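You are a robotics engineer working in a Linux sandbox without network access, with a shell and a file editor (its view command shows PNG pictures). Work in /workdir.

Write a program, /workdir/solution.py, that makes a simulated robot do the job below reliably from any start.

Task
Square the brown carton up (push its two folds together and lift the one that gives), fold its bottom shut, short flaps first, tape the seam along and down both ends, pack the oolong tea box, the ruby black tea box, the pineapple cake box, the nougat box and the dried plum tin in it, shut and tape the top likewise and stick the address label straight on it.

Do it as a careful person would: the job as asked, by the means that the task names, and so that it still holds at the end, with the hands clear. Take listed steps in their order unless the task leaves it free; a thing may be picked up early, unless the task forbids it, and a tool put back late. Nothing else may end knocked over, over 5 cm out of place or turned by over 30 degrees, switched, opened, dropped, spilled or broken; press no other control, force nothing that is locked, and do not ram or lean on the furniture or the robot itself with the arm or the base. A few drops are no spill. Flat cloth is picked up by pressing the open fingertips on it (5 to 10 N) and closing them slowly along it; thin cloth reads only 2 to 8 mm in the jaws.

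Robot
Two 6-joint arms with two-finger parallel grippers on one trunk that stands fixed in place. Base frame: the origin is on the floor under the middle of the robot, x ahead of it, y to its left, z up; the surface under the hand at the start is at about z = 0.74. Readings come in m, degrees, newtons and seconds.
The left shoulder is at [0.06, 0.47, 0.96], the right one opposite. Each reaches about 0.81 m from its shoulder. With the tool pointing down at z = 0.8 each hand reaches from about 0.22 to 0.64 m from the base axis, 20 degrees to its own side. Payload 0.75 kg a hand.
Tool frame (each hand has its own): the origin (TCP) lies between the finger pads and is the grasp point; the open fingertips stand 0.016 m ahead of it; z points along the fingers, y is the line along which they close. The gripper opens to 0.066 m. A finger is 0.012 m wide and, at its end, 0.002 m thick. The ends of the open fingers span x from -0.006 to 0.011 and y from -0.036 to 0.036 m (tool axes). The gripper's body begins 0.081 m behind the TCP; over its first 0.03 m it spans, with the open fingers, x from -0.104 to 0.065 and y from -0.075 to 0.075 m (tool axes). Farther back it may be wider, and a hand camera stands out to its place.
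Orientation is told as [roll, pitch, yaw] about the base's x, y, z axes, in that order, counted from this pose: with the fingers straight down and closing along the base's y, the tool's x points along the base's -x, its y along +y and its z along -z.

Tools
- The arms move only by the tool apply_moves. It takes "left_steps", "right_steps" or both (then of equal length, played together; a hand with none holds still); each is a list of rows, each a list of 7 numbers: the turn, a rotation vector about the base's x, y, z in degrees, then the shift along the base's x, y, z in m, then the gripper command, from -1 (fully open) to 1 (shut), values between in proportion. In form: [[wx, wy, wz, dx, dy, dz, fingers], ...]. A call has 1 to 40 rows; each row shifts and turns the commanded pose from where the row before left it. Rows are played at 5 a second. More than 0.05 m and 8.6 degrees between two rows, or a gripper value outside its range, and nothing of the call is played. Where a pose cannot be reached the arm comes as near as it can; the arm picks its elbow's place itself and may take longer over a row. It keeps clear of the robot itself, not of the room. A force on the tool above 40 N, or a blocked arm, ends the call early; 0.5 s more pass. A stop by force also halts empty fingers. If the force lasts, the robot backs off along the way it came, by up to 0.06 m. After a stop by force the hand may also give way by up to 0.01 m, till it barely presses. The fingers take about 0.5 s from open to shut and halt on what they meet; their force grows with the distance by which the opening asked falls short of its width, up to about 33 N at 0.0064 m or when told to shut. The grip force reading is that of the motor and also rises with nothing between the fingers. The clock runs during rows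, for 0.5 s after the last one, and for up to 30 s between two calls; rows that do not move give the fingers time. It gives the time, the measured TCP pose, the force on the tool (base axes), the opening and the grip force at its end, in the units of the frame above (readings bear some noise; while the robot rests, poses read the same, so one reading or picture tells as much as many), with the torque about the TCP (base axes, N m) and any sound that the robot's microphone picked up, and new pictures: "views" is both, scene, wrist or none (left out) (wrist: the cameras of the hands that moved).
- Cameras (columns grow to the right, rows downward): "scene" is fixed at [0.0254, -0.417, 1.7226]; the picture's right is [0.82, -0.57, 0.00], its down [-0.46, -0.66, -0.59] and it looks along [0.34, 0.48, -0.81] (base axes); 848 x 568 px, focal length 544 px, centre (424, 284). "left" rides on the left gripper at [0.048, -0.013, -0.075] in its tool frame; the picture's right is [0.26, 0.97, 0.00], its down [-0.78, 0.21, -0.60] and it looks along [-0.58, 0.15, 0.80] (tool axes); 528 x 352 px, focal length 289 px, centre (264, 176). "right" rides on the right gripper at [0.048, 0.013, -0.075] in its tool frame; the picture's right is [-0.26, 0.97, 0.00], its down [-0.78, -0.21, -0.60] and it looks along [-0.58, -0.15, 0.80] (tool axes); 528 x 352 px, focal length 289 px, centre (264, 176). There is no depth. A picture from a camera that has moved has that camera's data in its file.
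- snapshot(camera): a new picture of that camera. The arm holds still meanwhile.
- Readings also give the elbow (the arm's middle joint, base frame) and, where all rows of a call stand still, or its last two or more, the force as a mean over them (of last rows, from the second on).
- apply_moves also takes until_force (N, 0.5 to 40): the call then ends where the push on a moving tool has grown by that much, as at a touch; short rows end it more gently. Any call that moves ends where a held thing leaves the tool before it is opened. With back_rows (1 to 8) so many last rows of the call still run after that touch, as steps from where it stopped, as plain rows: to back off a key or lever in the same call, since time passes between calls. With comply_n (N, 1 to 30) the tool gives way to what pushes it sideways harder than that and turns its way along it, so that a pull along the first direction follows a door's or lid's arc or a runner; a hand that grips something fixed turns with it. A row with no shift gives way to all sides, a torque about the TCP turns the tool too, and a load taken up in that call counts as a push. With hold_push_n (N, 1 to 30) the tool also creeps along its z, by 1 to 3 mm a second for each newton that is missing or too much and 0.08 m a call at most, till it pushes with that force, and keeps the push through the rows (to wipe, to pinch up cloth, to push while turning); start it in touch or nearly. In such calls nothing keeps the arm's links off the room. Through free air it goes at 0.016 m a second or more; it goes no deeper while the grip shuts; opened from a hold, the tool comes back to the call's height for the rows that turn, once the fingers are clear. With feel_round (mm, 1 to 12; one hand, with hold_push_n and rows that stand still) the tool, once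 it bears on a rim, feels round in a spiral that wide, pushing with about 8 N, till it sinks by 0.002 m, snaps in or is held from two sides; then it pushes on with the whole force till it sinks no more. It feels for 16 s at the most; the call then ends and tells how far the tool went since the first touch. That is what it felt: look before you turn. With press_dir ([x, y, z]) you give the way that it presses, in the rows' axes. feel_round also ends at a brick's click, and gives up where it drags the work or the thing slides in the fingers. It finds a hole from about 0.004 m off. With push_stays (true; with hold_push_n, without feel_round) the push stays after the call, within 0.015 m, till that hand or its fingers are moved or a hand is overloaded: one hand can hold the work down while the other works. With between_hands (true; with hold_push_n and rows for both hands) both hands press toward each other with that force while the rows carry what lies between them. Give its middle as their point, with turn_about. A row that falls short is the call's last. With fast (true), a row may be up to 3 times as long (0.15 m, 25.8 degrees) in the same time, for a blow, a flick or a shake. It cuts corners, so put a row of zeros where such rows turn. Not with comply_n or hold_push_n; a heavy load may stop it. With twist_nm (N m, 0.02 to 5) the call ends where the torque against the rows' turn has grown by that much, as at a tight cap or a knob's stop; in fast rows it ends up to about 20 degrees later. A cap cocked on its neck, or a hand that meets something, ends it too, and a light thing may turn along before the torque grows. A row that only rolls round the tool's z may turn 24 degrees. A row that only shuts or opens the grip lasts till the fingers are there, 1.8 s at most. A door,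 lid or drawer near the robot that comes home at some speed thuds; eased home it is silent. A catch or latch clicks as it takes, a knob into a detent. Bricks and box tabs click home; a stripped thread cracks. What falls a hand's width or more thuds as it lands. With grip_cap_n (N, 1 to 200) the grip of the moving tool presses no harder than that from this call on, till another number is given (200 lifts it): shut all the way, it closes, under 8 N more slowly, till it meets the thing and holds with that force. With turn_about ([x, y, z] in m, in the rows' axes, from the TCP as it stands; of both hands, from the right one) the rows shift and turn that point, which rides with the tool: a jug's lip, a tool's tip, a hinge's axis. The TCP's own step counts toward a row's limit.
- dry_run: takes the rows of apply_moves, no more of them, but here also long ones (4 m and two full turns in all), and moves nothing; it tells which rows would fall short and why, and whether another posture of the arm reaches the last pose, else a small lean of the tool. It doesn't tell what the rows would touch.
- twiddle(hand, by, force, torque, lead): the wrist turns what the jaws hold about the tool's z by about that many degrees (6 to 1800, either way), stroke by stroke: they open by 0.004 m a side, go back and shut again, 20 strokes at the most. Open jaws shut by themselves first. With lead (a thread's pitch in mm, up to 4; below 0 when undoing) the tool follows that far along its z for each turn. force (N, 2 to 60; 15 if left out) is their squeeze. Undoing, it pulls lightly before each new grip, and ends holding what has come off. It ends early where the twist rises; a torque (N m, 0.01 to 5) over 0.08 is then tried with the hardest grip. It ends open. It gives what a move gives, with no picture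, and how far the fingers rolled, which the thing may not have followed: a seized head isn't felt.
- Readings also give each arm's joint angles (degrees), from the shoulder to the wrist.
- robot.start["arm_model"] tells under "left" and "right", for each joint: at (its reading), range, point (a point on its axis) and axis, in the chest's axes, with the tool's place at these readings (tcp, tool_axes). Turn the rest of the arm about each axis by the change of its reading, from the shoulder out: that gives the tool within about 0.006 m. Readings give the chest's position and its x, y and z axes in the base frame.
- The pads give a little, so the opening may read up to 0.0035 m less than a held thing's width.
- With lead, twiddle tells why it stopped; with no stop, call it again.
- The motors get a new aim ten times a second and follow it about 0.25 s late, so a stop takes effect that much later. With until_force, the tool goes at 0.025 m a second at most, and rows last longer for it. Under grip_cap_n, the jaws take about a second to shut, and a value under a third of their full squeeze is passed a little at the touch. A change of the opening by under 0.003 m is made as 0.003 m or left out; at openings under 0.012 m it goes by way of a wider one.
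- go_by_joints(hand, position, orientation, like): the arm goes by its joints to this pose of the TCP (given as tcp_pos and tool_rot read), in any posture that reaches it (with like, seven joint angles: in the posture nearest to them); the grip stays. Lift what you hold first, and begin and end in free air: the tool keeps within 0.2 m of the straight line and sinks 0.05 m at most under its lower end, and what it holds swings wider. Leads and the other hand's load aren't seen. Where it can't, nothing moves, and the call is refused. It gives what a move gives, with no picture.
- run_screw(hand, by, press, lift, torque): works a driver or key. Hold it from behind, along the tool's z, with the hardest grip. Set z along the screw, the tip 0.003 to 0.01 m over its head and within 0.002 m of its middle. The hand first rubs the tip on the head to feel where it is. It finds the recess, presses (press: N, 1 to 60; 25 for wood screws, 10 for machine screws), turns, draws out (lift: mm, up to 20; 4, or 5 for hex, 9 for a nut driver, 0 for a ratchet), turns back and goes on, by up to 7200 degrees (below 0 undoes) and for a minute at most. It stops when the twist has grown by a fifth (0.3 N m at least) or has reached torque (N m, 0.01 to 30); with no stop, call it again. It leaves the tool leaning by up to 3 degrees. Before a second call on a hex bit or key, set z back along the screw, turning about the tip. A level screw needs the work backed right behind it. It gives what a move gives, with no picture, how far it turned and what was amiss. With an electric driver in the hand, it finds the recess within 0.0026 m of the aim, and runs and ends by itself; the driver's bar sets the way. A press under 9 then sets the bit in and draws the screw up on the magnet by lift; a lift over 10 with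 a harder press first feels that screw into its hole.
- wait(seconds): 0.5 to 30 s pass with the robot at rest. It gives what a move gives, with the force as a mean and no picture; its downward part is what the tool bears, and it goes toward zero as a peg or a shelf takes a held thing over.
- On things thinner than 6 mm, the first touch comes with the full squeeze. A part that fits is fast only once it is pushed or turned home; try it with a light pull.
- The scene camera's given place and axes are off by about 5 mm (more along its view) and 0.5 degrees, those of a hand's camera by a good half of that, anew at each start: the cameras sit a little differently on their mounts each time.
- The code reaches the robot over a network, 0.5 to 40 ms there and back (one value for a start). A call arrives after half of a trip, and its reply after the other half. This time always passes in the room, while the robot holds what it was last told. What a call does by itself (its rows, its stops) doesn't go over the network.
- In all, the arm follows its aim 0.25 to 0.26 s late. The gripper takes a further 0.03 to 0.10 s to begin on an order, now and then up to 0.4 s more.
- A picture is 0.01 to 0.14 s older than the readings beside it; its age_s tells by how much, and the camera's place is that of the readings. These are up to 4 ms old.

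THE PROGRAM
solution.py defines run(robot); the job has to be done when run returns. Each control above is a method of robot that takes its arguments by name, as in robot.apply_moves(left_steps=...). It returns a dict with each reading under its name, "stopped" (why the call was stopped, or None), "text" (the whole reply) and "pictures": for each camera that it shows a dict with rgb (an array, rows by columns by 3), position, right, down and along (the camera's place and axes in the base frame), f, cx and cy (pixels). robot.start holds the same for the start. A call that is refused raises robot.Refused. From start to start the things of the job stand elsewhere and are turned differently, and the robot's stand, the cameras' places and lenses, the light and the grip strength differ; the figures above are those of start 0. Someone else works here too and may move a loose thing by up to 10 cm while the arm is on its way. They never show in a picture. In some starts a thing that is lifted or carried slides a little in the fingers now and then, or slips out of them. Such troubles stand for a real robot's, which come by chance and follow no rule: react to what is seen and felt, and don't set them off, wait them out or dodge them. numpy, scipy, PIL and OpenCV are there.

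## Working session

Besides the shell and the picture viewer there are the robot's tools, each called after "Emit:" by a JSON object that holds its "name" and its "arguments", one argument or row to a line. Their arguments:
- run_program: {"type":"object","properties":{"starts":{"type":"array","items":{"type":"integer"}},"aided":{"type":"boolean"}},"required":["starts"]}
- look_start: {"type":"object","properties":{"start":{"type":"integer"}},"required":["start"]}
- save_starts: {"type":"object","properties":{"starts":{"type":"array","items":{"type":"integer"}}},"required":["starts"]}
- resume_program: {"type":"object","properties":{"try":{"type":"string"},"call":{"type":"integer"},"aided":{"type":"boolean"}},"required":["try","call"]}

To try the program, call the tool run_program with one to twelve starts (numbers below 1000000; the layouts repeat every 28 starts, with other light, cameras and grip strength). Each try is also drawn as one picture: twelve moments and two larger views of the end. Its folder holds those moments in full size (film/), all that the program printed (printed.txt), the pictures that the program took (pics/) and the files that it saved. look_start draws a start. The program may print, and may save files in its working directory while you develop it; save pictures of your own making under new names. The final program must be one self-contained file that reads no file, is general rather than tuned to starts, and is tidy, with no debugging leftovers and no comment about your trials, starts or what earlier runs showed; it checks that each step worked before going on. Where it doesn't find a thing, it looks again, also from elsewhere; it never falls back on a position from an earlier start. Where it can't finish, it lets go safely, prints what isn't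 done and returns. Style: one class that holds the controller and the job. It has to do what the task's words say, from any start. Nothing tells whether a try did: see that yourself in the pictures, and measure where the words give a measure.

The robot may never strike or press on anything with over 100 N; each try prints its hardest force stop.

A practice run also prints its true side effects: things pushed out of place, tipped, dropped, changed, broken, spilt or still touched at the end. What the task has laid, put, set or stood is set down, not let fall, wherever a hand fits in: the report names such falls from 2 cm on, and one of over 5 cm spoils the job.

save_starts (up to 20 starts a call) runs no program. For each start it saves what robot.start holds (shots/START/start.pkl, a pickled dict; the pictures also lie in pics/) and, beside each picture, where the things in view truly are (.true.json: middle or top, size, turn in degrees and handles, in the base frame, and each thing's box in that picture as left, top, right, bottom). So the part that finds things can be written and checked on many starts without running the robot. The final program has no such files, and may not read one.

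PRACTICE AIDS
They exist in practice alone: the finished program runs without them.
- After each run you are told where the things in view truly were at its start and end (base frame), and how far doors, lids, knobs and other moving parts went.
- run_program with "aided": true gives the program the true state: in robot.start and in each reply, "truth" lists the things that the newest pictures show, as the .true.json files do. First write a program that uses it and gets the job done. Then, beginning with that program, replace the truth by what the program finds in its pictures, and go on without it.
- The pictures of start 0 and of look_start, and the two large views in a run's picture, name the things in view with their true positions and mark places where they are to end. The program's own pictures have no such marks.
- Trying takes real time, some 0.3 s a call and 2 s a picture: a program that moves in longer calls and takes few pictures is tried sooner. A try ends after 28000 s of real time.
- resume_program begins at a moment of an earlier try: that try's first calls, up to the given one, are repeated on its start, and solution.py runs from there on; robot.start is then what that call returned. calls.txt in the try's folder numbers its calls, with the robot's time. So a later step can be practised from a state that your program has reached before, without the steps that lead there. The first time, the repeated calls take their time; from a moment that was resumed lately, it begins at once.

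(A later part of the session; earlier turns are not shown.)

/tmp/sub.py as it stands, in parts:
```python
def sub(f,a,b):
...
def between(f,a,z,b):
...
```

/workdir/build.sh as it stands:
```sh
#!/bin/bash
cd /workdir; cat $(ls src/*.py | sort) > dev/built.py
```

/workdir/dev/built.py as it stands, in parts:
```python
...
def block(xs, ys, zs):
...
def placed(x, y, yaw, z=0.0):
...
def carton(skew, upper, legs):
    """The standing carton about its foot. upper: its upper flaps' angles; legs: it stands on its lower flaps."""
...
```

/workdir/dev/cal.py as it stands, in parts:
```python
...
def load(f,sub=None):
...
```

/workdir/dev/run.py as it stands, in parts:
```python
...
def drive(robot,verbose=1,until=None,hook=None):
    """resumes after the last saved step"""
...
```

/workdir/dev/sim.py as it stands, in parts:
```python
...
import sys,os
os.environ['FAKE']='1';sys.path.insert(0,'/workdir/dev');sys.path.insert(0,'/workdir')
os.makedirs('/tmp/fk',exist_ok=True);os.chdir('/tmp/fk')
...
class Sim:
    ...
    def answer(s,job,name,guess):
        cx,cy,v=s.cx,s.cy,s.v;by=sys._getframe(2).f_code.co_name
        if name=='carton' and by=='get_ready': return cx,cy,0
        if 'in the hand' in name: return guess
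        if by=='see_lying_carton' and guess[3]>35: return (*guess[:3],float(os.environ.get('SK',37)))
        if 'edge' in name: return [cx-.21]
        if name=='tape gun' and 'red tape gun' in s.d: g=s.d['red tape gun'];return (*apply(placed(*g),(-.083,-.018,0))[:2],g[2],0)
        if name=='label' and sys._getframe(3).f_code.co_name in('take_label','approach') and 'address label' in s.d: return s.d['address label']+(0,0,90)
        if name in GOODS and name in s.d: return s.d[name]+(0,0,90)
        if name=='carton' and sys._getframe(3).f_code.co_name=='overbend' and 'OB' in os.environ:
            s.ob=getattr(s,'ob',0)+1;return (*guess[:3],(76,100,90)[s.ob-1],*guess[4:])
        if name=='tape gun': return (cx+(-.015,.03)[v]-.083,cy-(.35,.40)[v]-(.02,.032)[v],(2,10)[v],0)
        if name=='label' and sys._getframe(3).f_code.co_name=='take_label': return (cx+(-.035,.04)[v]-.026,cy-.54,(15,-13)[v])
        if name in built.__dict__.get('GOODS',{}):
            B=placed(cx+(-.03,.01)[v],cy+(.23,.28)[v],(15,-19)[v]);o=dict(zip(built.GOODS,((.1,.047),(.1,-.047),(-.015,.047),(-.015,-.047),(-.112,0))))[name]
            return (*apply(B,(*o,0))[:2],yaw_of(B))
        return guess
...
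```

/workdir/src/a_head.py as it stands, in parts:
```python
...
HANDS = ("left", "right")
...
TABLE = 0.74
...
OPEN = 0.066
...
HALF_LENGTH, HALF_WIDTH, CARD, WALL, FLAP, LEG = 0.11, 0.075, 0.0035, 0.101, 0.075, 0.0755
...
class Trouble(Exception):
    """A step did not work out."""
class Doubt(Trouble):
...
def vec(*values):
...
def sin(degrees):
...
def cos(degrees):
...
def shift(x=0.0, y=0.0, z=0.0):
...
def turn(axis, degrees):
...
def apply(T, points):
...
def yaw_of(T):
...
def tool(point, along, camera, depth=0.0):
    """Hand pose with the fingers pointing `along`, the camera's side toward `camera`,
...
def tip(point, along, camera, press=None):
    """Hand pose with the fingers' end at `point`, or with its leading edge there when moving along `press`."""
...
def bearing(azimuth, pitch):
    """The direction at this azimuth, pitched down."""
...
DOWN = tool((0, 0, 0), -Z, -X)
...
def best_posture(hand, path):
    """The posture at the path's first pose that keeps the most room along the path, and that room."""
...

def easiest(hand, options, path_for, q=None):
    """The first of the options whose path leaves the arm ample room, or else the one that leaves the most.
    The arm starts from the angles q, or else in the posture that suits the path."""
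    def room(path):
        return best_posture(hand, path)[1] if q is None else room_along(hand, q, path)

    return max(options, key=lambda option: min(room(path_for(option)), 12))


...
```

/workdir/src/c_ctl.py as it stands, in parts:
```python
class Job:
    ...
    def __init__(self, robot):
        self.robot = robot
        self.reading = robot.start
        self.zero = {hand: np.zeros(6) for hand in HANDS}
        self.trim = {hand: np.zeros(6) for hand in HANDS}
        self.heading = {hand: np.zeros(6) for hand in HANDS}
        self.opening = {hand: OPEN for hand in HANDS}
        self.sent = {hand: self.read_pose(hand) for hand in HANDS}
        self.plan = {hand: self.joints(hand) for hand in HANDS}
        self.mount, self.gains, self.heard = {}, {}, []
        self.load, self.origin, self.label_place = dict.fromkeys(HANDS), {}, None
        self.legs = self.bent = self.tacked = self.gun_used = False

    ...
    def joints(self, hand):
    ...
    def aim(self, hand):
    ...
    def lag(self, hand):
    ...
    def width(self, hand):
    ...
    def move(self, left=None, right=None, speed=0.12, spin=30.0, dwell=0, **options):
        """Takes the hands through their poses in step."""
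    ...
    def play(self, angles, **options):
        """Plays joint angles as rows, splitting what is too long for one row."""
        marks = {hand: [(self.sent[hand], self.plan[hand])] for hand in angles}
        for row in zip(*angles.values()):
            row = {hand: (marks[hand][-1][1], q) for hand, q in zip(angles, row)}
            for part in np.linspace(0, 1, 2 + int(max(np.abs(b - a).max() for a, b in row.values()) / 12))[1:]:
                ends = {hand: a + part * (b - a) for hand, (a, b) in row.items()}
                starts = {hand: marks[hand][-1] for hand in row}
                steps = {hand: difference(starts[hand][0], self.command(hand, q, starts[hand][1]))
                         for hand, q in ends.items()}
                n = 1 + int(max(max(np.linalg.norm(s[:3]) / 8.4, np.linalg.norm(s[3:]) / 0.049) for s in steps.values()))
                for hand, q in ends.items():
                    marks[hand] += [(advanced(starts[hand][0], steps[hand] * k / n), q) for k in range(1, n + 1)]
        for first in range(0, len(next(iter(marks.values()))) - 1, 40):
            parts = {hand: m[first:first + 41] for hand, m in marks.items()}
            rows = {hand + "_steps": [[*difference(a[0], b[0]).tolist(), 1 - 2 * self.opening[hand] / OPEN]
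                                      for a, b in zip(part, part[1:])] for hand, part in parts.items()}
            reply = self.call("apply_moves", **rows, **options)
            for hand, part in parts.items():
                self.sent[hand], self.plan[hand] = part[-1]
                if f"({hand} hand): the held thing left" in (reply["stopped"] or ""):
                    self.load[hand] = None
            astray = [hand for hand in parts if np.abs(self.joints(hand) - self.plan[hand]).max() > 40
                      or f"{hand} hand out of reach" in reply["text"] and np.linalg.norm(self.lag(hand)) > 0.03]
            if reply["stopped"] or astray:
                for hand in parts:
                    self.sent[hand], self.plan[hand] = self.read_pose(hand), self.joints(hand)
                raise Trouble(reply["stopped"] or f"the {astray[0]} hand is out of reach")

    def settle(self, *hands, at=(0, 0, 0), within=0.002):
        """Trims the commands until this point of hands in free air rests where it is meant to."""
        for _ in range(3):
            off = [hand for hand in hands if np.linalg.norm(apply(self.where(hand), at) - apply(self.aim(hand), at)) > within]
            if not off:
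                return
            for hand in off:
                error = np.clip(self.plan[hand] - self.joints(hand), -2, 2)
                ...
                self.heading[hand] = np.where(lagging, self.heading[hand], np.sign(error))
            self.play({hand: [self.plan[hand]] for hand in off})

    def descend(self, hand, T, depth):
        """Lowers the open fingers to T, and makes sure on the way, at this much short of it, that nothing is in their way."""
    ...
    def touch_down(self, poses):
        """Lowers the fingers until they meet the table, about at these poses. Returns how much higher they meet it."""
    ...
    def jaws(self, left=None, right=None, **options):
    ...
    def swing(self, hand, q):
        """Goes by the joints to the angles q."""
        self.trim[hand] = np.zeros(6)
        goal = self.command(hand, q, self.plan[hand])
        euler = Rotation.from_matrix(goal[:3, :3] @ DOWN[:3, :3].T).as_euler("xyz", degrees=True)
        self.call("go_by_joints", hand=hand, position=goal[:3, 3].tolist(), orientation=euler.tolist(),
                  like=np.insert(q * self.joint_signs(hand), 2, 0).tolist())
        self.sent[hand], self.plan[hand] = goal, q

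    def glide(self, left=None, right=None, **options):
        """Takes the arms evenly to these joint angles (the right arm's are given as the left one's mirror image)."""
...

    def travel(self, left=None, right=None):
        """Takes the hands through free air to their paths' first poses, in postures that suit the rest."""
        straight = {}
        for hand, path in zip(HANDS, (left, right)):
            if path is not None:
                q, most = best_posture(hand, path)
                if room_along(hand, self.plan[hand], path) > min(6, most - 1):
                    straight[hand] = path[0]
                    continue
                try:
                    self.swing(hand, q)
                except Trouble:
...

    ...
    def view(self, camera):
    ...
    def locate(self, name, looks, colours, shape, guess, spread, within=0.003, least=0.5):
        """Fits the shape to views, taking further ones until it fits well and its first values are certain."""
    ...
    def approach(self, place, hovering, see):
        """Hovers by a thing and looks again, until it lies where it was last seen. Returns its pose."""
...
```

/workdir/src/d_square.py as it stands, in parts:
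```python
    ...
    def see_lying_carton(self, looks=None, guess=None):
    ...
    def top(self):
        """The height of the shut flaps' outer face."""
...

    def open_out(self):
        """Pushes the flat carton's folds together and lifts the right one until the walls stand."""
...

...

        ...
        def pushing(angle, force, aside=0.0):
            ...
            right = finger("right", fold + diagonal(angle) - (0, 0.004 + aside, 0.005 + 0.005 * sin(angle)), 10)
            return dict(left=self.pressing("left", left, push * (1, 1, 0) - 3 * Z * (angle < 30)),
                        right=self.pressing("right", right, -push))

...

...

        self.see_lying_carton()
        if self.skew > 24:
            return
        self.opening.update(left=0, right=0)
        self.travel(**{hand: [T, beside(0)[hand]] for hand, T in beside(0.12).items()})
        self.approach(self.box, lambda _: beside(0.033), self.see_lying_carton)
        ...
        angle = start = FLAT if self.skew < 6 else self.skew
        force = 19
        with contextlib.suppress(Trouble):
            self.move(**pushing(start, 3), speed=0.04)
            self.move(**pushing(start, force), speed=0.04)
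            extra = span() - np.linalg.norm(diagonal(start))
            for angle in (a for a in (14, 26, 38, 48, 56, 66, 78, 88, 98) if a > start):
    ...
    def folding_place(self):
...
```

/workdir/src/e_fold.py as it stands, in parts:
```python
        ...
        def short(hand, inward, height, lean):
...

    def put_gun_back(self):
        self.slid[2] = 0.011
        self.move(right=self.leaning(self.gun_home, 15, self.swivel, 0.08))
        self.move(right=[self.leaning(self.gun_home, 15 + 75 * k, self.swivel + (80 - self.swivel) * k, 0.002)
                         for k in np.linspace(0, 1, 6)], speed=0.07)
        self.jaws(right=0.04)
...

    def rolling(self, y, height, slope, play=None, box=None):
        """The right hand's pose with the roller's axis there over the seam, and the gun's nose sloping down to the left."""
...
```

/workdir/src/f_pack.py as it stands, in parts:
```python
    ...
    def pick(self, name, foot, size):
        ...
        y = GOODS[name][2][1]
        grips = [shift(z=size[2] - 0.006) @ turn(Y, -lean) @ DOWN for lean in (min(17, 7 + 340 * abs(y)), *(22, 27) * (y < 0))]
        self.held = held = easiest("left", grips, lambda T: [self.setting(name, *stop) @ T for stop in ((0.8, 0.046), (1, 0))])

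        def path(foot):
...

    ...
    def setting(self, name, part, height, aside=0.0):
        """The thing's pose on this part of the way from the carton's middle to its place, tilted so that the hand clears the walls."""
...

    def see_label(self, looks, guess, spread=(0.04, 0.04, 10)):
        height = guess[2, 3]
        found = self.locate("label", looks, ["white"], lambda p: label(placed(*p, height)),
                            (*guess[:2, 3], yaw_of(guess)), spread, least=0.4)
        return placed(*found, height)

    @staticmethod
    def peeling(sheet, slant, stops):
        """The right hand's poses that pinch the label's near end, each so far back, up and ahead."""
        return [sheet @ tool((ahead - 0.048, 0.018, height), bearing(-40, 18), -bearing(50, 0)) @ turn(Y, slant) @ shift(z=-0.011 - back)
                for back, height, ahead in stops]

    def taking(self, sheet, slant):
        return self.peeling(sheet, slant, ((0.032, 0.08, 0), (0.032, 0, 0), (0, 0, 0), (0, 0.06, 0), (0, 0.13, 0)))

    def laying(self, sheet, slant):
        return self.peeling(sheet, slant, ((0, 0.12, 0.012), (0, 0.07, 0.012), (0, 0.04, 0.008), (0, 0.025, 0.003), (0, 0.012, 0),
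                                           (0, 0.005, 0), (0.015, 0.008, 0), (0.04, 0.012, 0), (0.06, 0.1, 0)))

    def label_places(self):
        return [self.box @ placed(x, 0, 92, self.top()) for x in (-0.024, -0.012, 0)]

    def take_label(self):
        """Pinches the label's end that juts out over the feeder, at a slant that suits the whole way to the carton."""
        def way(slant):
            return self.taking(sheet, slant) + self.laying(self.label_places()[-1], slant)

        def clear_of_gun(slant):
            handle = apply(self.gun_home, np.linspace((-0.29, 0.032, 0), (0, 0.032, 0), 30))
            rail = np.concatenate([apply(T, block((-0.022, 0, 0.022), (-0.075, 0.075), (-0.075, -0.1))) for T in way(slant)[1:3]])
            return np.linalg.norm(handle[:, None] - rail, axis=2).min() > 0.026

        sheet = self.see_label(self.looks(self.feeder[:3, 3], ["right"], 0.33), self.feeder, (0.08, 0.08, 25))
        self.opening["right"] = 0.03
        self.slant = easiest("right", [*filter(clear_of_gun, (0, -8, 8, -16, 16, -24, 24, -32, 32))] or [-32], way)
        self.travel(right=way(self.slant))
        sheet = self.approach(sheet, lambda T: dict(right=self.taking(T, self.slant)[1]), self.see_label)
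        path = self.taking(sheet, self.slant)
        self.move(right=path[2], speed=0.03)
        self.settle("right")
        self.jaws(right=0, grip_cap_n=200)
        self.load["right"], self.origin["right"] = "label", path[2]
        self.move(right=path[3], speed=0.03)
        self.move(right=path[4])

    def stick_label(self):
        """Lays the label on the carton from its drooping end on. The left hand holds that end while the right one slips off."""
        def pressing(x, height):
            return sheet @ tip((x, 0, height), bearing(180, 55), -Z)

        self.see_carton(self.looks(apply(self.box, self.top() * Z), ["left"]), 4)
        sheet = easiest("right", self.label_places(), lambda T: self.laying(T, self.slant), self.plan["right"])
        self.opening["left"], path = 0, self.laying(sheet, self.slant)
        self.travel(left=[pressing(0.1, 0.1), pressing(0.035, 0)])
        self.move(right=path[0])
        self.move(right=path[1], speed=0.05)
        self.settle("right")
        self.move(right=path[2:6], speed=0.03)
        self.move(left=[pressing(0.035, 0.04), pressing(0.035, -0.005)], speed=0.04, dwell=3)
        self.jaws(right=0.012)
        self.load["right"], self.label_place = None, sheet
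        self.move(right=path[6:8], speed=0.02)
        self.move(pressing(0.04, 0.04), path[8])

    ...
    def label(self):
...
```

```bash
cd /workdir && cp dev/drv_main.py solution.py && cat > /tmp/e1.py <<'E'
import sys;sys.path.insert(0,'/workdir/dev')
from sub import *
A,C,D,E,F='src/a_head.py','src/c_ctl.py','src/d_square.py','src/e_fold.py','src/f_pack.py'
sub(A,'def easiest(hand, options, path_for, q=None):','def easiest(hand, options, path_for, q=None, ample=12):')
sub(A,'min(room(path_for(option)), 12))','min(room(path_for(option)), ample))')
sub(C,'''        self.mount, self.gains, self.heard = {}, {}, []
''','''        self.mount, self.gains, self.heard, self.adrift = {}, {}, [], set(HANDS)
''')
sub(C,'''            astray = [hand for hand in parts if np.abs(self.joints(hand) - self.plan[hand]).max() > 40
                      or f"{hand} hand out of reach" in reply["text"] and np.linalg.norm(self.lag(hand)) > 0.03]
''','''            short = {hand for hand in parts if f"{hand} hand out of reach" in reply["text"]}
            self.adrift |= short
            astray = [hand for hand in parts if np.abs(self.joints(hand) - self.plan[hand]).max() > 40
                      or hand in short and np.linalg.norm(self.lag(hand)) > 0.03]
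''')
sub(C,'''            if not off:
                return
''','''            if not off or self.adrift.intersection(off):
                return
''') if 0 else None
sub(C,'''        """Goes by the joints to the angles q."""''','''        """Goes by the joints to the angles q. That also makes a command known again that was cut short."""''')
sub(C,'''        self.sent[hand], self.plan[hand] = goal, q
''','''        self.sent[hand], self.plan[hand] = goal, q
        self.adrift.discard(hand)
''')
sub(C,'''            if path is not None:
                q, most''','''            if path is not None:
                self.trim[hand] = np.zeros(6)
                if hand in self.adrift:
                    with contextlib.suppress(Trouble):
                        self.swing(hand, self.plan[hand])
                q, most''')
sub(C,'''            self.play({hand: [self.plan[hand]] for hand in off})
''','''            if "out of reach" in self.play({hand: [self.plan[hand]] for hand in off}):
                return
''') if 0 else None
sub(C,'''            self.play({hand: [self.plan[hand]] for hand in off})
''','''            self.play({hand: [self.plan[hand]] for hand in off})
            hands = [hand for hand in hands if hand not in self.adrift]
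''')
# squaring
sub(D,'''    def open_out(self):''','''    def drag(self, point, place):
        """Presses two fingertips on this point of the carton and drags it to place."""
        def path(pitch):
            return [box @ tip(point + height * Z, bearing(-90, pitch), -Z)
                    for box, height in ((self.box, 0.08), (self.box, 0), (place, 0), (place, 0.08))]

        above, on, there, off = path(easiest("left", (55, 45, 36, 28), path))
        self.opening["left"] = OPEN
        self.travel(left=[above, on, there])
        self.move(left=shift(z=0.015) @ on)
        self.touch_down(dict(left=on))
        self.move(left=shift(z=self.aim("left")[2, 3] - on[2, 3]) @ there, speed=0.05)
        self.move(left=off)
        self.box = place

    def fetch_carton(self):
        """Drags the lying carton back if it has got too near the robot, too far aside or askew."""
        home = placed(self.edge + 0.21, self.lane + HALF_WIDTH, 0)
        if self.box[0, 3] < 0.4 or abs(self.box[1, 3] - home[1, 3]) > 0.06 or abs(yaw_of(self.box)) > 15:
            self.drag(vec(0, 0.06 - 2 * HALF_WIDTH * cos(self.skew), TABLE + 0.004 + 1.75 * HALF_WIDTH * sin(self.skew)), home)
            self.see_lying_carton()

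    def open_out(self):''')
sub(D,'''push * (1, 1, 0) - 3 * Z * (angle < 30)),''','''push * (1, 1, 0) - 0.15 * force * Z * (angle < 30)),''')
sub(D,'''        if self.skew > 24:
            return
''','''        if self.skew > 24:
            return
        self.fetch_carton()
''')
sub(D,'''        force = 19
        with contextlib.suppress(Trouble):
            self.move(**pushing(start, 3), speed=0.04)
            self.move(**pushing(start, force), speed=0.04)
''','''        force = 0
        with contextlib.suppress(Trouble):
            for force in (2, 11):
                self.move(**pushing(start, force), speed=0.04)
            force = np.clip(32 * force / max(np.linalg.norm(self.reading[hand + "_force"]) for hand in HANDS), 16, 19)
            self.move(**pushing(start, force), speed=0.03)
''')
sub(D,'''            self.see_lying_carton()
        skew, depth''','''            self.see_lying_carton()
        self.fetch_carton()
        skew, depth''')
sub(E,'''    def put_gun_back(self):
''','''    def put_gun_back(self):
        if self.tacked and self.box[1, 3] < self.folding_place()[1, 3] - 0.04:
            self.move(right=self.rolling(-0.21, 0.08, 45))
            self.drag(vec(0, 0.05, self.top()), self.folding_place())
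''')
# packing
sub(F,'''        grips = [shift(z=size[2] - 0.006) @ turn(Y, -lean) @ DOWN for lean in (min(17, 7 + 340 * abs(y)), *(22, 27) * (y < 0))]
        self.held = held = easiest("left", grips, lambda T: [self.setting(name, *stop) @ T for stop in ((0.8, 0.046), (1, 0))])
''','''        leans = (min(17, 7 + 340 * abs(y)), *((12, 7) if y > 0.02 else (22, 27)))
        self.held = held = easiest("left", [shift(z=size[2] - 0.006) @ turn(Y, -lean) @ DOWN for lean in leans], lambda T: [
            self.setting(name, *stop) @ T for stop in ((0, 0.14), (0.8, 0.046), (1, 0))], ample=4 if y > 0 else 12)
''')
between(F,'    def see_label(self','    def label_places','''    def see_label(self, looks, guess, spread=(0.04, 0.04, 10)):
        return placed(*self.locate("label", looks, ["white"], lambda p: label(placed(*p)),
                                   (*guess[:2, 3], yaw_of(guess), guess[2, 3]), (*spread, 0.003), within=0.004, least=0.38))

    @staticmethod
    def peeling(sheet, slant, stops, pitch=18):
        """The right hand's poses that pinch the label's near end, each so far back, up and ahead."""
        return [sheet @ tool((ahead - 0.048, 0.018, height), bearing(-40, pitch), -bearing(50, 0)) @ turn(Y, slant) @ shift(z=-0.011 - back)
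                for back, height, ahead in stops]

    def taking(self, sheet, slant, pitch):
        return self.peeling(sheet, slant, ((0.032, 0.08, 0), (0.032, 0, 0), (0, 0, 0), (0, 0.06, 0), (0, 0.13, 0)), pitch)

    def laying(self, sheet, slant):
        return self.peeling(sheet, slant, ((0, 0.12, 0.012), (0, 0.07, 0.012), (0, 0.04, 0.008), (0, 0.025, 0.003), (0, 0.012, 0),
                                           (0, 0.005, 0), (0.015, 0.008, 0), (0.04, 0.012, 0), (0.06, 0.1, 0)))

''')
between(F,'    def take_label(self','    def stick_label','''    def take_label(self):
        """Pinches the label's end that juts out over the feeder, at a slant that suits the whole way to the carton."""
        def way(slant):
            return self.taking(sheet, slant, pitch) + self.laying(self.label_places()[-1], slant)

        def clear_of_gun(slant):
            handle = apply(self.gun_home, np.linspace((-0.29, 0.032, 0), (0, 0.032, 0), 30))
            rail = np.concatenate([apply(T, block((-0.022, 0, 0.022), (-0.075, 0.075), (-0.075, -0.1))) for T in way(slant)[1:3]])
            return np.linalg.norm(handle[:, None] - rail, axis=2).min() > 0.026

        def looks():
            for views in self.looks(self.feeder[:3, 3], ["right"], 0.33):
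                from_above[:] = [view for view in views if view["camera"] == "right"]
                yield views

        from_above = []
        sheet = self.see_label(looks(), self.feeder, (0.08, 0.08, 25))
        for pitch in (18, 26, 34):
            self.slant = easiest("right", [*filter(clear_of_gun, (0, -8, 8, -16, 16, -24, 24, -32, 32))] or [-32], way)
            if clear_of_gun(self.slant) and best_posture("right", way(self.slant))[1] > 3:
                break
        self.opening["right"] = 0.03
        self.travel(right=way(self.slant))
        self.feeder = self.approach(sheet, lambda T: dict(right=self.taking(T, self.slant, pitch)[1]),
                                    lambda near, T: self.see_label([from_above + near[0]], T))
        path = self.taking(self.feeder, self.slant, pitch)
        self.move(right=path[2], speed=0.03)
        self.settle("right")
        self.jaws(right=0, grip_cap_n=200)
        if self.width("right") > 0.0018:
            raise Trouble("the fingers caught the label's feeder")
        self.load["right"], self.origin["right"] = "label", path[2]
        self.move(right=path[3], speed=0.03)
        self.move(right=path[4])

    def label_is_on_feeder(self):
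        with contextlib.suppress(Trouble):
            return abs(self.see_label([[self.view("scene")]], self.feeder)[1, 3] - self.feeder[1, 3]) < 0.05
        return False

''')
sub(F,'''        self.move(right=path[0])
        self.move(right=path[1], speed=0.05)
''','''        self.travel(right=path) if "right" in self.adrift else self.move(right=path[0])
        self.move(right=path[1], speed=0.05)
''') if 0 else None
sub(F,'''        self.move(right=path[0])
        self.move(right=path[1], speed=0.05)
''','''        self.move(right=path[0])
        self.refresh("right")
        if self.label_is_on_feeder():
            self.load["right"] = None
            raise Trouble("the fingers missed the label")
        self.move(right=path[1], speed=0.05)
''')
sub(C,'''                self.trim[hand] = np.zeros(6)
                if hand in self.adrift:
                    with contextlib.suppress(Trouble):
                        self.swing(hand, self.plan[hand])
                q, most''','''                self.refresh(hand)
                q, most''')
sub(C,'''    def glide(self''','''    def refresh(self, hand):
        """Drops the trim of a hand in free air, and makes its command known again if a row was cut short."""
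        self.trim[hand] = np.zeros(6)
        if hand in self.adrift:
            with contextlib.suppress(Trouble):
                self.swing(hand, self.plan[hand])

    def glide(self''')
sub(C,''' That also makes a command known again that was cut short."""''','"""')
E
python3 /tmp/e1.py; cat dev/sub.py; sed -i "s/return s.d\['address label'\]+(0,0,90)/return (*(s.d['address label']+(0,0,90)),.815)/; s/cy-.54,(15,-13)\[v\])/cy-.54,(15,-13)[v],.815)/; s/in('take_label','approach') and/in('take_label','approach','<lambda>') and/" dev/sim.py; sed -i "s/^        if 'edge' in name: return/        if sys._getframe(3).f_code.co_name=='label_is_on_feeder': raise Trouble('no')\n&/" dev/sim.py; python3 /tmp/t3.py >/dev/null; time dev/simall.sh $(seq 0 27)
```

```text
def sub(f,a,b):
    t=open(f).read();assert t.count(a)==1,(f,a,t.count(a));open(f,'w').write(t.replace(a,b))
def between(f,a,z,b):
    t=open(f).read();assert t.count(a)==1,(f,a,t.count(a));i=t.index(a);j=t.index(z,i+1) if z else len(t);open(f,'w').write(t[:i]+b+t[j:])
0 (470,155) ([28, 40]) 0 899s 409 calls (66,31,124,-163,48,82) [] 7 swings 
1 (420,102) ([33, 40]) 0 898s 409 calls (66,31,124,-163,48,82) stand_up:1049lP(6,(297,16,849)) quarter_turn:1418rgun(-7,cam) quarter_turn:1417rgun(-3,cam) [] 7 swings 
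2 (470,155) ([28, 40]) 0 899s 409 calls (66,31,124,-163,48,82) quarter_turn:1417rgun(-3,cam) quarter_turn:1418rgun(-3,cam) [] 7 swings 
3 (470,102) ([28, 40]) -16 900s 409 calls (55,31,124,-17,-49,-78) open_out:982rgun(4,finger) open_out:987rgun(6,finger) quarter_turn:1418rgun(-6,cam) quarter_turn:1417rgun(-1,cam) [] 8 swings 
4 (470,5) ([44, 40]) -24 895s 409 calls (47,31,127,-36,-55,-69) [] 8 swings 
5 (470,105) ([28, 40]) -32 900s 409 calls (47,35,118,-48,-55,-60) open_out:1003lgoods(4,finger) quarter_turn:1418rgun(1,cam) [] 8 swings 
6 (470,5) ([44, 40]) 0 894s 409 calls (61,29,129,11,-50,-95) go_over:1477l(2,(-19,50,48,-3,109,173)) pick:1488l(2,(-19,55,52,-3,100,173)) pick:1490l(2,(-19,46,71,-3,90,173)) pick:1492l(1,(-19,46,72,-3,88,174)) pick:1493l(1,(-20,47,78,-3,82,174)) pick:1497l(1,(-20,44,78,-3,85,174)) [] 8 swings 
7 (470,105) ([28, 40]) 0 896s 409 calls (66,31,124,-163,48,82) open_out:981rgun(7,finger) open_out:982rgun(1,finger) open_out:987rgun(2,finger) quarter_turn:1418rgun(-6,cam) quarter_turn:1417rgun(-3,cam) [] 7 swings 
8 (420,155) ([33, 40]) 16 898s 408 calls (71,34,116,-134,50,63) stand_up:1049lP(6,(297,69,849)) quarter_turn:1417rgun(-7,cam) quarter_turn:1418rgun(-7,cam) close:1385rGF(19,(354,-236,805)) take_label:1597rP(5,(292,-353,832)) [] 6 swings 
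9 (520,155) ([52, 40]) 0 904s 410 calls (61,32,120,12,-45,-96) see_lying_carton:896r(3,(39,36,34,6,102,-49)) inspect_tape:1364l(4,(-60,26,35,0,103,15)) [] 10 swings 
10 (470,105) ([28, 40]) -16 900s 409 calls (55,31,124,-17,-49,-78) quarter_turn:1418rgun(-4,cam) quarter_turn:1417rgun(-1,cam) [] 8 swings 
11 (420,105) ([33, 40]) 8 897s 409 calls (67,33,120,-150,47,73) stand_up:1049lP(6,(297,19,849)) quarter_turn:1418rgun(-7,cam) quarter_turn:1417rgun(-3,cam) [] 7 swings 
12 (520,155) ([52, 40]) 0 903s 410 calls (61,32,120,12,-45,-96) see_lying_carton:896r(3,(39,36,34,6,102,-49)) inspect_tape:1364l(4,(-60,26,35,0,103,15)) quarter_turn:1417rgun(0,cam) quarter_turn:1418rgun(1,cam) [] 10 swings 
13 (420,155) ([33, 40]) -32 905s 409 calls (47,35,118,-48,-55,-60) stand_up:1049lP(6,(297,69,849)) quarter_turn:1417rgun(-7,cam) quarter_turn:1418rgun(-7,cam) [] 8 swings 
14 (470,169) ([28, 40]) 0 899s 409 calls (66,31,124,-163,48,82) [] 7 swings 
15 (420,55) ([33, 40]) -8 900s 409 calls (60,31,125,0,-48,-87) stand_up:1049lP(6,(297,-31,849)) quarter_turn:1418rgun(-1,cam) [] 8 swings 
16 (420,205) ([33, 40]) 0 905s 413 calls (65,33,119,-162,45,81) see_lying_carton:896r(4,(49,36,35,6,101,-49)) stand_up:1049lP(6,(297,119,849)) quarter_turn:1417rgun(-7,cam) quarter_turn:1418rgun(-7,cam) quarter_turn:1414rgun(6,stalk) close:1385rGF(-11,(354,-236,805)) tape_right_end:1292rGF(-10,(354,-232,806)) [] 7 swings 
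17 (420,105) ([33, 40]) 0 899s 409 calls (66,31,124,-163,48,82) stand_up:1049lP(6,(297,19,849)) quarter_turn:1418rgun(-7,cam) quarter_turn:1417rgun(1,cam) [] 7 swings 
18 (420,55) ([33, 40]) 16 895s 408 calls (71,34,116,-134,50,63) stand_up:1049lP(6,(297,-31,849)) quarter_turn:1418rgun(-3,cam) pick:1492l(3,(-14,18,135,17,5,-20)) pick:1493l(3,(-14,18,135,17,5,-20)) take_label:1594rP(4,(296,-447,828)) [] 6 swings 
19 (470,105) ([28, 40]) -24 901s 409 calls (51,33,122,-33,-51,-68) [] 8 swings 
20 (420,155) ([33, 40]) -8 901s 409 calls (60,31,125,0,-48,-87) open_out:1003lgoods(2,finger) stand_up:1049lP(6,(297,69,849)) quarter_turn:1417rgun(-7,cam) quarter_turn:1418rgun(-7,cam) [] 8 swings 
21 (520,155) ([52, 40]) 0 902s 410 calls (61,32,120,12,-45,-96) see_lying_carton:896r(3,(39,36,34,6,102,-49)) inspect_tape:1364l(4,(-60,26,35,0,103,15)) quarter_turn:1417rgun(0,cam) quarter_turn:1418rgun(0,cam) [] 10 swings 
22 (470,155) ([28, 40]) 0 900s 409 calls (66,31,124,-163,48,82) [] 7 swings 
23 (420,205) ([33, 40]) 16 902s 412 calls (72,36,112,-131,49,60) see_lying_carton:896r(4,(49,36,35,6,101,-49)) open_out:981rgun(4,finger) open_out:982rgun(0,finger) open_out:987rgun(0,finger) stand_up:1049lP(6,(297,119,849)) quarter_turn:1417rgun(-7,cam) quarter_turn:1418rgun(-7,cam) quarter_turn:1414rgun(0,finger) quarter_turn:1416rgun(1,finger) fold_long_flaps:1157rgun(7,rail) fold_long_flaps:1165rgun(7,rail) fold_long_flaps:1166rgun(8,rail) close:1385rGF(0,(354,-236,805)) tape_right_end:1292rGF(2,(354,-232,806)) [] 6 swings 
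24 (420,155) ([33, 40]) 24 899s 408 calls (74,37,112,-120,54,54) stand_up:1049lP(6,(297,69,849)) quarter_turn:1417rgun(-7,cam) quarter_turn:1418rgun(-7,cam) close:1385rGF(18,(354,-236,805)) take_label:1597rP(0,(293,-371,826)) take_label:1599rP(5,(299,-378,821)) take_label:1603rP(5,(299,-378,826)) stick_label:1631rP(3,(302,-31,871)) [] 6 swings 
25 (420,55) ([33, 40]) 8 900s 409 calls (67,33,120,-150,47,73) stand_up:1049lP(6,(297,-31,849)) quarter_turn:1414lgoods(4,stalk) quarter_turn:1416lgoods(8,stalk) quarter_turn:1418rgun(-2,cam) [] 7 swings 
26 (470,205) ([52, 40]) 0 901s 410 calls (65,33,119,-162,45,81) [] 9 swings 
27 (470,205) ([52, 40]) -24 906s 410 calls (53,34,118,-32,-49,-68) [] 10 swings /workdir/dev/built.py:988: RuntimeWarning: divide by zero encountered in scalar divide
  force = np.clip(32 * force / max(np.linalg.norm(self.reading[hand + "_force"]) for hand in HANDS), 16, 19)
/workdir/dev/built.py:988: RuntimeWarning: divide by zero encountered in scalar divide
  force = np.clip(32 * force / max(np.linalg.norm(self.reading[hand + "_force"]) for hand in HANDS), 16, 19)

real	1m53.856s
user	3m36.585s
sys	0m0.989s
```

```bash
cd /workdir && cat > /tmp/e2.py <<'E'
import sys;sys.path.insert(0,'/workdir/dev')
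from sub import *
D='src/d_square.py'
sub(D,'''force = np.clip(32 * force / max(np.linalg.norm(self.reading[hand + "_force"]) for hand in HANDS), 16, 19)''',
'''force *= 32 / np.clip(max(np.linalg.norm(self.reading[hand + "_force"]) for hand in HANDS), 18.5, 22)''')
sub(D,'''tip(point + height * Z, bearing(-90, pitch), -Z)
''','''tip(point + height * Z, bearing(-90, pitch), -Z, -Z)
''')
sub(D,'TABLE + 0.004 + 1.75 *','TABLE + 0.008 + 1.7 *')
E
python3 /tmp/e2.py && ./build.sh && cat > solution.py <<'E'
import sys; sys.path.insert(0,'/workdir/dev')
from run import *
def run(robot):
    def hook(b):
        if robot.start['time_s']>1: return
        old=b.get_ready
        def ready():
            old();b.verbose=2;b.see_lying_carton()
            b.drag(vec(0,0.06-2*HALF_WIDTH,TABLE+.0125),b.box@shift(-.06,.0)@turn(Z,8))
        b.get_ready=ready
    drive(robot,2,'square',hook)
E
```

```text
(no output)
```

Emit:
{"name": "resume_program", "arguments": {
  "try": "097_start53",
  "call": 106,
  "aided": true
}}

```text
start 53: the program ran to its end; ended at 309 s after 191 calls; force stops 1, the hardest at 40 N; side effects: none; picture: runs/099_start53/film.png
truly, at the start (base frame, m): brown carton middle [0.42, 0.055, 0.742], turned -90.0 degrees; oolong tea box middle [0.495, 0.342, 0.766], turned -91.0 degrees; brown carton inside top [0.375, 0.055, 0.818], turned -90.0 degrees; ruby black tea box middle [0.493, 0.248, 0.766], turned -91.0 degrees; pineapple cake box middle [0.382, 0.344, 0.764], turned -91.0 degrees; nougat box middle [0.38, 0.25, 0.764], turned -91.0 degrees; dried plum tin middle [0.284, 0.298, 0.766], turned -91.0 degrees; address label middle [0.442, -0.499, 0.815], turned -71.0 degrees; brown carton back bottom flap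 middle [0.331, -0.095, 0.751], turned to 0.0 degrees (shut 90.0, open 0.0); brown carton back wall middle [0.42, -0.095, 0.751], turned to 178.0 degrees (shut 90.0, open 0.0); brown carton front bottom flap middle [0.331, 0.055, 0.742], turned to 0.0 degrees (shut 90.0, open 0.0); brown carton back top flap middle [0.509, -0.095, 0.751], turned to 0.0 degrees (shut 90.0, open 0.0); brown carton left bottom flap middle [0.335, 0.09, 0.748], turned to 0.0 degrees (shut 90.0, open 0.0); brown carton left wall middle [0.42, 0.09, 0.748], turned to 2.0 degrees (shut 90.0, open 0.0); brown carton front top flap middle [0.509, 0.055, 0.742], turned to 0.0 degrees (shut 90.0, open 0.0); brown carton left top flap middle [0.505, 0.09, 0.748], turned to 0.0 degrees (shut 90.0, open 0.0)
truly, at the end (base frame, m): brown carton middle [0.366, 0.063, 0.742], turned -91.0 degrees; oolong tea box middle [0.495, 0.342, 0.766], turned -91.0 degrees; brown carton inside top [0.322, 0.064, 0.818], turned -91.0 degrees; ruby black tea box middle [0.493, 0.248, 0.766], turned -91.0 degrees; pineapple cake box middle [0.382, 0.344, 0.764], turned -91.0 degrees; nougat box middle [0.407, 0.28, 0.764], turned -92.0 degrees; dried plum tin middle [0.284, 0.298, 0.766], turned -91.0 degrees; address label middle [0.442, -0.499, 0.815], turned -71.0 degrees; brown carton back bottom flap middle [0.274, -0.077, 0.793], turned to -0.3 degrees (shut 90.0, open 0.0); brown carton right bottom flap middle [0.277, -0.116, 0.766], turned to 0.5 degrees (shut 90.0, open 0.0); brown carton back wall middle [0.363, -0.079, 0.793], turned to 161.6 degrees (shut 90.0, open 0.0); brown carton front bottom flap middle [0.278, 0.066, 0.742], turned to 0.6 degrees (shut 90.0, open 0.0); brown carton left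 bottom flap middle [0.283, 0.105, 0.769], turned to -0.2 degrees (shut 90.0, open 0.0); brown carton right wall middle [0.362, -0.119, 0.766], turned to 18.4 degrees (shut 90.0, open 0.0); brown carton left wall middle [0.367, 0.103, 0.769], turned to 18.4 degrees (shut 90.0, open 0.0); brown carton back top flap middle [0.452, -0.081, 0.793], turned to 0.1 degrees (shut 90.0, open 0.0)
truly, parts that move: brown carton back bottom flap turns from 90 (shut) to 0 (open) degrees: 0 at the start, -0.6 to 0 on the way, -0.3 at the end; brown carton back wall turns from 90 (shut) to 0 (open) degrees: 178 at the start, 73.5 to 178 on the way, 161.6 at the end; brown carton front bottom flap turns from 90 (shut) to 0 (open) degrees: 0 at the start, 0 to 1.1 on the way, 0.6 at the end; brown carton back top flap turns from 90 (shut) to 0 (open) degrees: 0 at the start, 0 to 0.1 on the way, 0.1 at the end; brown carton left bottom flap turns from 90 (shut) to 0 (open) degrees: 0 at the start, -0.7 to 0 on the way, -0.2 at the end; brown carton left wall turns from 90 (shut) to 0 (open) degrees: 2 at the start, 2 to 106.5 on the way, 18.4 at the end; brown carton front top flap turns from 90 (shut) to 0 (open) degrees: 0 at the start, 0 to 0.3 on the way, 0.3 at the end; brown carton left top flap turns from 90 (shut) to 0 (open) degrees: 0 at the start, 0 to 0.1 on the way, 0.1 at the end
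```

Emit:
{"name": "run_program", "arguments": {
  "starts": [53],
  "aided": true
}}

```text
start 53: the program crashed; ended at 108 s after 68 calls; force stops 0; side effects: none; picture: runs/100_start53/film.png
truly, at the start (base frame, m): brown carton middle [0.42, 0.055, 0.742], turned -90.0 degrees; oolong tea box middle [0.495, 0.342, 0.766], turned -91.0 degrees; brown carton inside top [0.375, 0.055, 0.818], turned -90.0 degrees; ruby black tea box middle [0.493, 0.248, 0.766], turned -91.0 degrees; pineapple cake box middle [0.382, 0.344, 0.764], turned -91.0 degrees; nougat box middle [0.38, 0.25, 0.764], turned -91.0 degrees; dried plum tin middle [0.284, 0.298, 0.766], turned -91.0 degrees; address label middle [0.442, -0.499, 0.815], turned -71.0 degrees; brown carton back bottom flap middle [0.331, -0.095, 0.751], turned to 0.0 degrees (shut 90.0, open 0.0); brown carton back wall middle [0.42, -0.095, 0.751], turned to 178.0 degrees (shut 90.0, open 0.0); brown carton front bottom flap middle [0.331, 0.055, 0.742], turned to 0.0 degrees (shut 90.0, open 0.0); brown carton back top flap middle [0.509, -0.095, 0.751], turned to 0.0 degrees (shut 90.0, open 0.0); brown carton left bottom flap middle [0.335, 0.09, 0.748], turned to 0.0 degrees (shut 90.0, open 0.0); brown carton left wall middle [0.42, 0.09, 0.748], turned to 2.0 degrees (shut 90.0, open 0.0); brown carton front top flap middle [0.509, 0.055, 0.742], turned to 0.0 degrees (shut 90.0, open 0.0); brown carton left top flap middle [0.505, 0.09, 0.748], turned to 0.0 degrees (shut 90.0, open 0.0)
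truly, at the end (base frame, m): oolong tea box middle [0.495, 0.342, 0.766], turned -91.0 degrees; brown carton inside top [0.347, 0.05, 0.818], turned -91.0 degrees; ruby black tea box middle [0.493, 0.248, 0.766], turned -91.0 degrees; pineapple cake box middle [0.382, 0.344, 0.764], turned -91.0 degrees; nougat box middle [0.38, 0.25, 0.764], turned -91.0 degrees; dried plum tin middle [0.284, 0.298, 0.766], turned -91.0 degrees; address label middle [0.442, -0.499, 0.815], turned -71.0 degrees; brown carton back wall middle [0.389, -0.101, 0.751], turned to 178.0 degrees (shut 90.0, open 0.0); brown carton back bottom flap middle [0.3, -0.099, 0.751], turned to 0.0 degrees (shut 90.0, open 0.0); brown carton front bottom flap middle [0.303, 0.051, 0.742], turned to 0.0 degrees (shut 90.0, open 0.0); brown carton left wall middle [0.393, 0.084, 0.748], turned to 2.0 degrees (shut 90.0, open 0.0); brown carton back top flap middle [0.478, -0.102, 0.751], turned to 0.0 degrees (shut 90.0, open 0.0); brown carton left bottom flap middle [0.308, 0.086, 0.748], turned to 0.0 degrees (shut 90.0, open 0.0); brown carton front top flap middle [0.481, 0.047, 0.742], turned to 0.0 degrees (shut 90.0, open 0.0); brown carton left top flap middle [0.478, 0.083, 0.748], turned to 0.0 degrees (shut 90.0, open 0.0); red tape gun middle [0.44, -0.305, 0.769], turned 6.0 degrees
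truly, parts that move: brown carton back bottom flap turns from 90 (shut) to 0 (open) degrees: 0 at the start, 0 to 0 on the way, 0 at the end; brown carton back wall turns from 90 (shut) to 0 (open) degrees: 178 at the start, 178 to 178 on the way, 178 at the end; brown carton front bottom flap turns from 90 (shut) to 0 (open) degrees: 0 at the start, 0 to 0 on the way, 0 at the end; brown carton back top flap turns from 90 (shut) to 0 (open) degrees: 0 at the start, 0 to 0 on the way, 0 at the end; brown carton left bottom flap turns from 90 (shut) to 0 (open) degrees: 0 at the start, 0 to 0 on the way, 0 at the end; brown carton left wall turns from 90 (shut) to 0 (open) degrees: 2 at the start, 2 to 2 on the way, 2 at the end; brown carton front top flap turns from 90 (shut) to 0 (open) degrees: 0 at the start, 0 to 0 on the way, 0 at the end; brown carton left top flap turns from 90 (shut) to 0 (open) degrees: 0 at the start, 0 to 0 on the way, 0 at the end
Traceback (most recent call last):
  File "solution.py", line 11, in run
    drive(robot,2,'square',hook)
    ~~~~~^^^^^^^^^^^^^^^^^^^^^^^
  File "/workdir/dev/run.py", line 94, in drive
    b.save(n)
    ~~~~~~^^^
  File "/workdir/dev/dev.py", line 24, in save
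    pickle.dump(dict(job=j,n=s.n,r={k:v for k,v in s.reading.items() if k!='pictures'},truth=s.truth),open(f'st_{name}.pkl','wb'));log('SAVED',name,'call',s.n)
    ~~~~~~~~~~~^^^^^^^^^^^^^^^^^^^^^^^^^^^^^^^^^^^^^^^^^^^^^^^^^^^^^^^^^^^^^^^^^^^^^^^^^^^^^^^^^^^^^^^^^^^^^^^^^^^^^^^^^^^^^^^^^^^
AttributeError: Can't get local object 'run.<locals>.hook.<locals>.ready'
```

```bash
cd /workdir && grep -v "fit[0-9]" runs/099_start53/out.txt | cut -c1-190 | head -50; echo ------; awk '/fit7 /{p=1} p' runs/100_start53/out.txt | cut -c1-190 | head -40
```

```text
  swing left (-60,-6,95,0,81,15)
[109] 169s drag l:(351,9,865) e(-1,1,-2) r(0,0,0) F(0,-2,2) w66 
       carton(356,58,742,-93,0) Kw=139 lw=41 
[111] 170s touch_down l:(352,9,858) e(-1,1,-2) r(0,0,0) F(0,-1,2) w66 
       Kw=143 lw=37 
[113] 171s touch_down l:(352,9,856) e(0,2,-2) r(0,0,0) F(0,-2,2) w66 
       carton(356,60,742,-93,0) 
[115] 171s touch_down l:(353,9,856) e(0,2,-1) r(0,0,0) F(0,-1,2) w66 
[117] 172s touch_down l:(353,9,854) e(0,2,-2) r(0,0,0) F(0,0,2) w66 
       Kw=145 lw=35 
[119] 173s touch_down l:(353,9,852) e(0,2,-2) r(0,0,0) F(0,-1,2) w66 
[121] 174s touch_down l:(352,9,850) e(0,2,-2) r(0,0,0) F(-2,1,3) w66 
       Kw=146 lw=34 
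[123] 174s touch_down l:(353,9,849) e(0,2,-1) r(0,0,0) F(0,0,3) w66 
[125] 175s touch_down l:(352,9,848) e(0,2,-2) r(0,0,0) F(-1,0,2) w66 
[127] 176s touch_down l:(353,9,845) e(0,2,-3) r(0,0,0) F(0,0,2) w66 
       Kw=149 lw=31 
[129] 177s touch_down l:(353,9,844) e(1,1,-2) r(0,0,0) F(0,-1,1) w66 
[131] 179s drag l:(420,6,847) e(2,2,0) r(0,0,0) F(-4,4,0) w66 
[133] 180s drag l:(421,7,933) e(2,3,1) r(0,0,0) F(0,-1,-3) w66 
  swing right (41,-5,94,6,84,-58)
       rw=30 
[143] 192s stand_up l:(217,-5,871) e(-1,1,0) r(0,0,0) F(0,-1,1) w66 
  [145] !! left hand out of reach, approached as far as the arm can: row 1 (row 1: the arm would meet the robot's body; short by 0.005 m and 0.0 degrees)
[145] 193s stand_up l:(216,-6,868) e(0,0,0) r(0,0,0) F(0,2,6) w65 
# trying again: the left hand is out of reach
#   line [1670, 1049, 655, 686]
[148] 196s withdraw l:(180,18,1019) e(-1,-1,-1) r(0,0,0) F(0,0,-3) w66 
  swing left (-93,1,113,72,50,-29)
[151] 198s withdraw r:(288,-452,1077) e(2,-1,0) r(0,0,0) F(-3,-1,-2) w66 
  swing right (5,-28,111,0,94,5)
[160] 208s drag l:(351,-3,848) e(0,3,-1) r(0,0,0) F(0,-1,2) w66 
[162] 208s touch_down l:(352,-4,841) e(1,2,0) r(0,0,0) F(0,-2,2) w66 
       Kw=150 lw=30 
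[164] 209s touch_down l:(352,-3,840) e(1,2,-1) r(0,0,0) F(-1,0,2) w66 
       rw=29 
[166] 210s touch_down l:(352,-4,838) e(1,2,-1) r(0,0,0) F(1,0,3) w66 
       Kw=152 lw=28 
[168] 211s touch_down l:(352,-4,837) e(1,2,0) r(0,0,0) F(1,-2,2) w66 
[170] 212s touch_down l:(352,-4,836) e(1,2,0) r(0,0,0) F(1,-1,2) w66 
       rw=27 
[172] 212s touch_down l:(352,-4,834) e(1,2,0) r(0,0,0) F(2,0,2) w66 
[174] 213s touch_down l:(352,-4,833) e(1,2,0) r(0,0,0) F(1,-1,3) w66 
       Kw=154 lw=26 
[176] 214s touch_down l:(352,-4,831) e(1,2,0) r(0,0,0) F(1,0,1) w66 
       rw=25 
[178] 215s touch_down l:(352,-3,828) e(0,2,-1) r(0,0,0) F(0,1,3) w66 
       Kw=156 lw=24 
[180] 215s touch_down l:(352,-4,828) e(0,2,0) r(0,0,0) F(1,-1,2) w65 
[182] 217s drag l:(420,-12,828) e(2,0,0) r(0,0,0) F(-4,4,1) w65 
------
   fit7 card n3 (420,50,-1,2) q0.79 sd(0,0,0,0)
       Kw=178 lw=2 
   fit8 card n3 (420,50,-1,2) q0.79 sd(0,0,0,0)
[42] 98s drag l:(419,-28,786) e(1,5,-1) r(0,0,0) F(0,1,3) w66 
[44] 98s touch_down l:(422,-31,780) e(4,2,0) r(0,0,0) F(-4,4,2) w66 
[46] 99s touch_down l:(423,-32,779) e(5,1,0) r(0,0,0) F(-4,4,2) w66 
[48] 100s touch_down l:(423,-32,777) e(5,1,1) r(0,0,0) F(-3,4,3) w66 
[50] 101s touch_down l:(423,-33,777) e(5,0,2) r(-1,0,0) F(-2,3,2) w66 
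[52] 102s touch_down l:(423,-32,775) e(5,1,1) r(0,0,0) F(-3,4,1) w66 
[54] 102s touch_down l:(423,-33,774) e(5,0,2) r(-1,0,0) F(-2,4,1) w66 
[56] 103s touch_down l:(423,-33,773) e(5,0,2) r(-1,0,0) F(-2,2,2) w66 
[58] 104s touch_down l:(423,-33,773) e(5,0,3) r(-1,0,0) F(-2,4,3) w66 
[60] 105s touch_down l:(423,-33,773) e(5,0,5) r(-1,0,0) F(-2,4,4) w66 
[62] 105s touch_down l:(424,-34,773) e(5,0,6) r(-1,0,0) F(-4,6,6) w66 
[64] 107s drag l:(372,-34,773) e(3,-3,6) r(-1,0,0) F(6,-4,-1) w66 
[66] 108s drag l:(370,-35,854) e(0,-3,2) r(0,0,0) F(1,-1,-3) w66 
```

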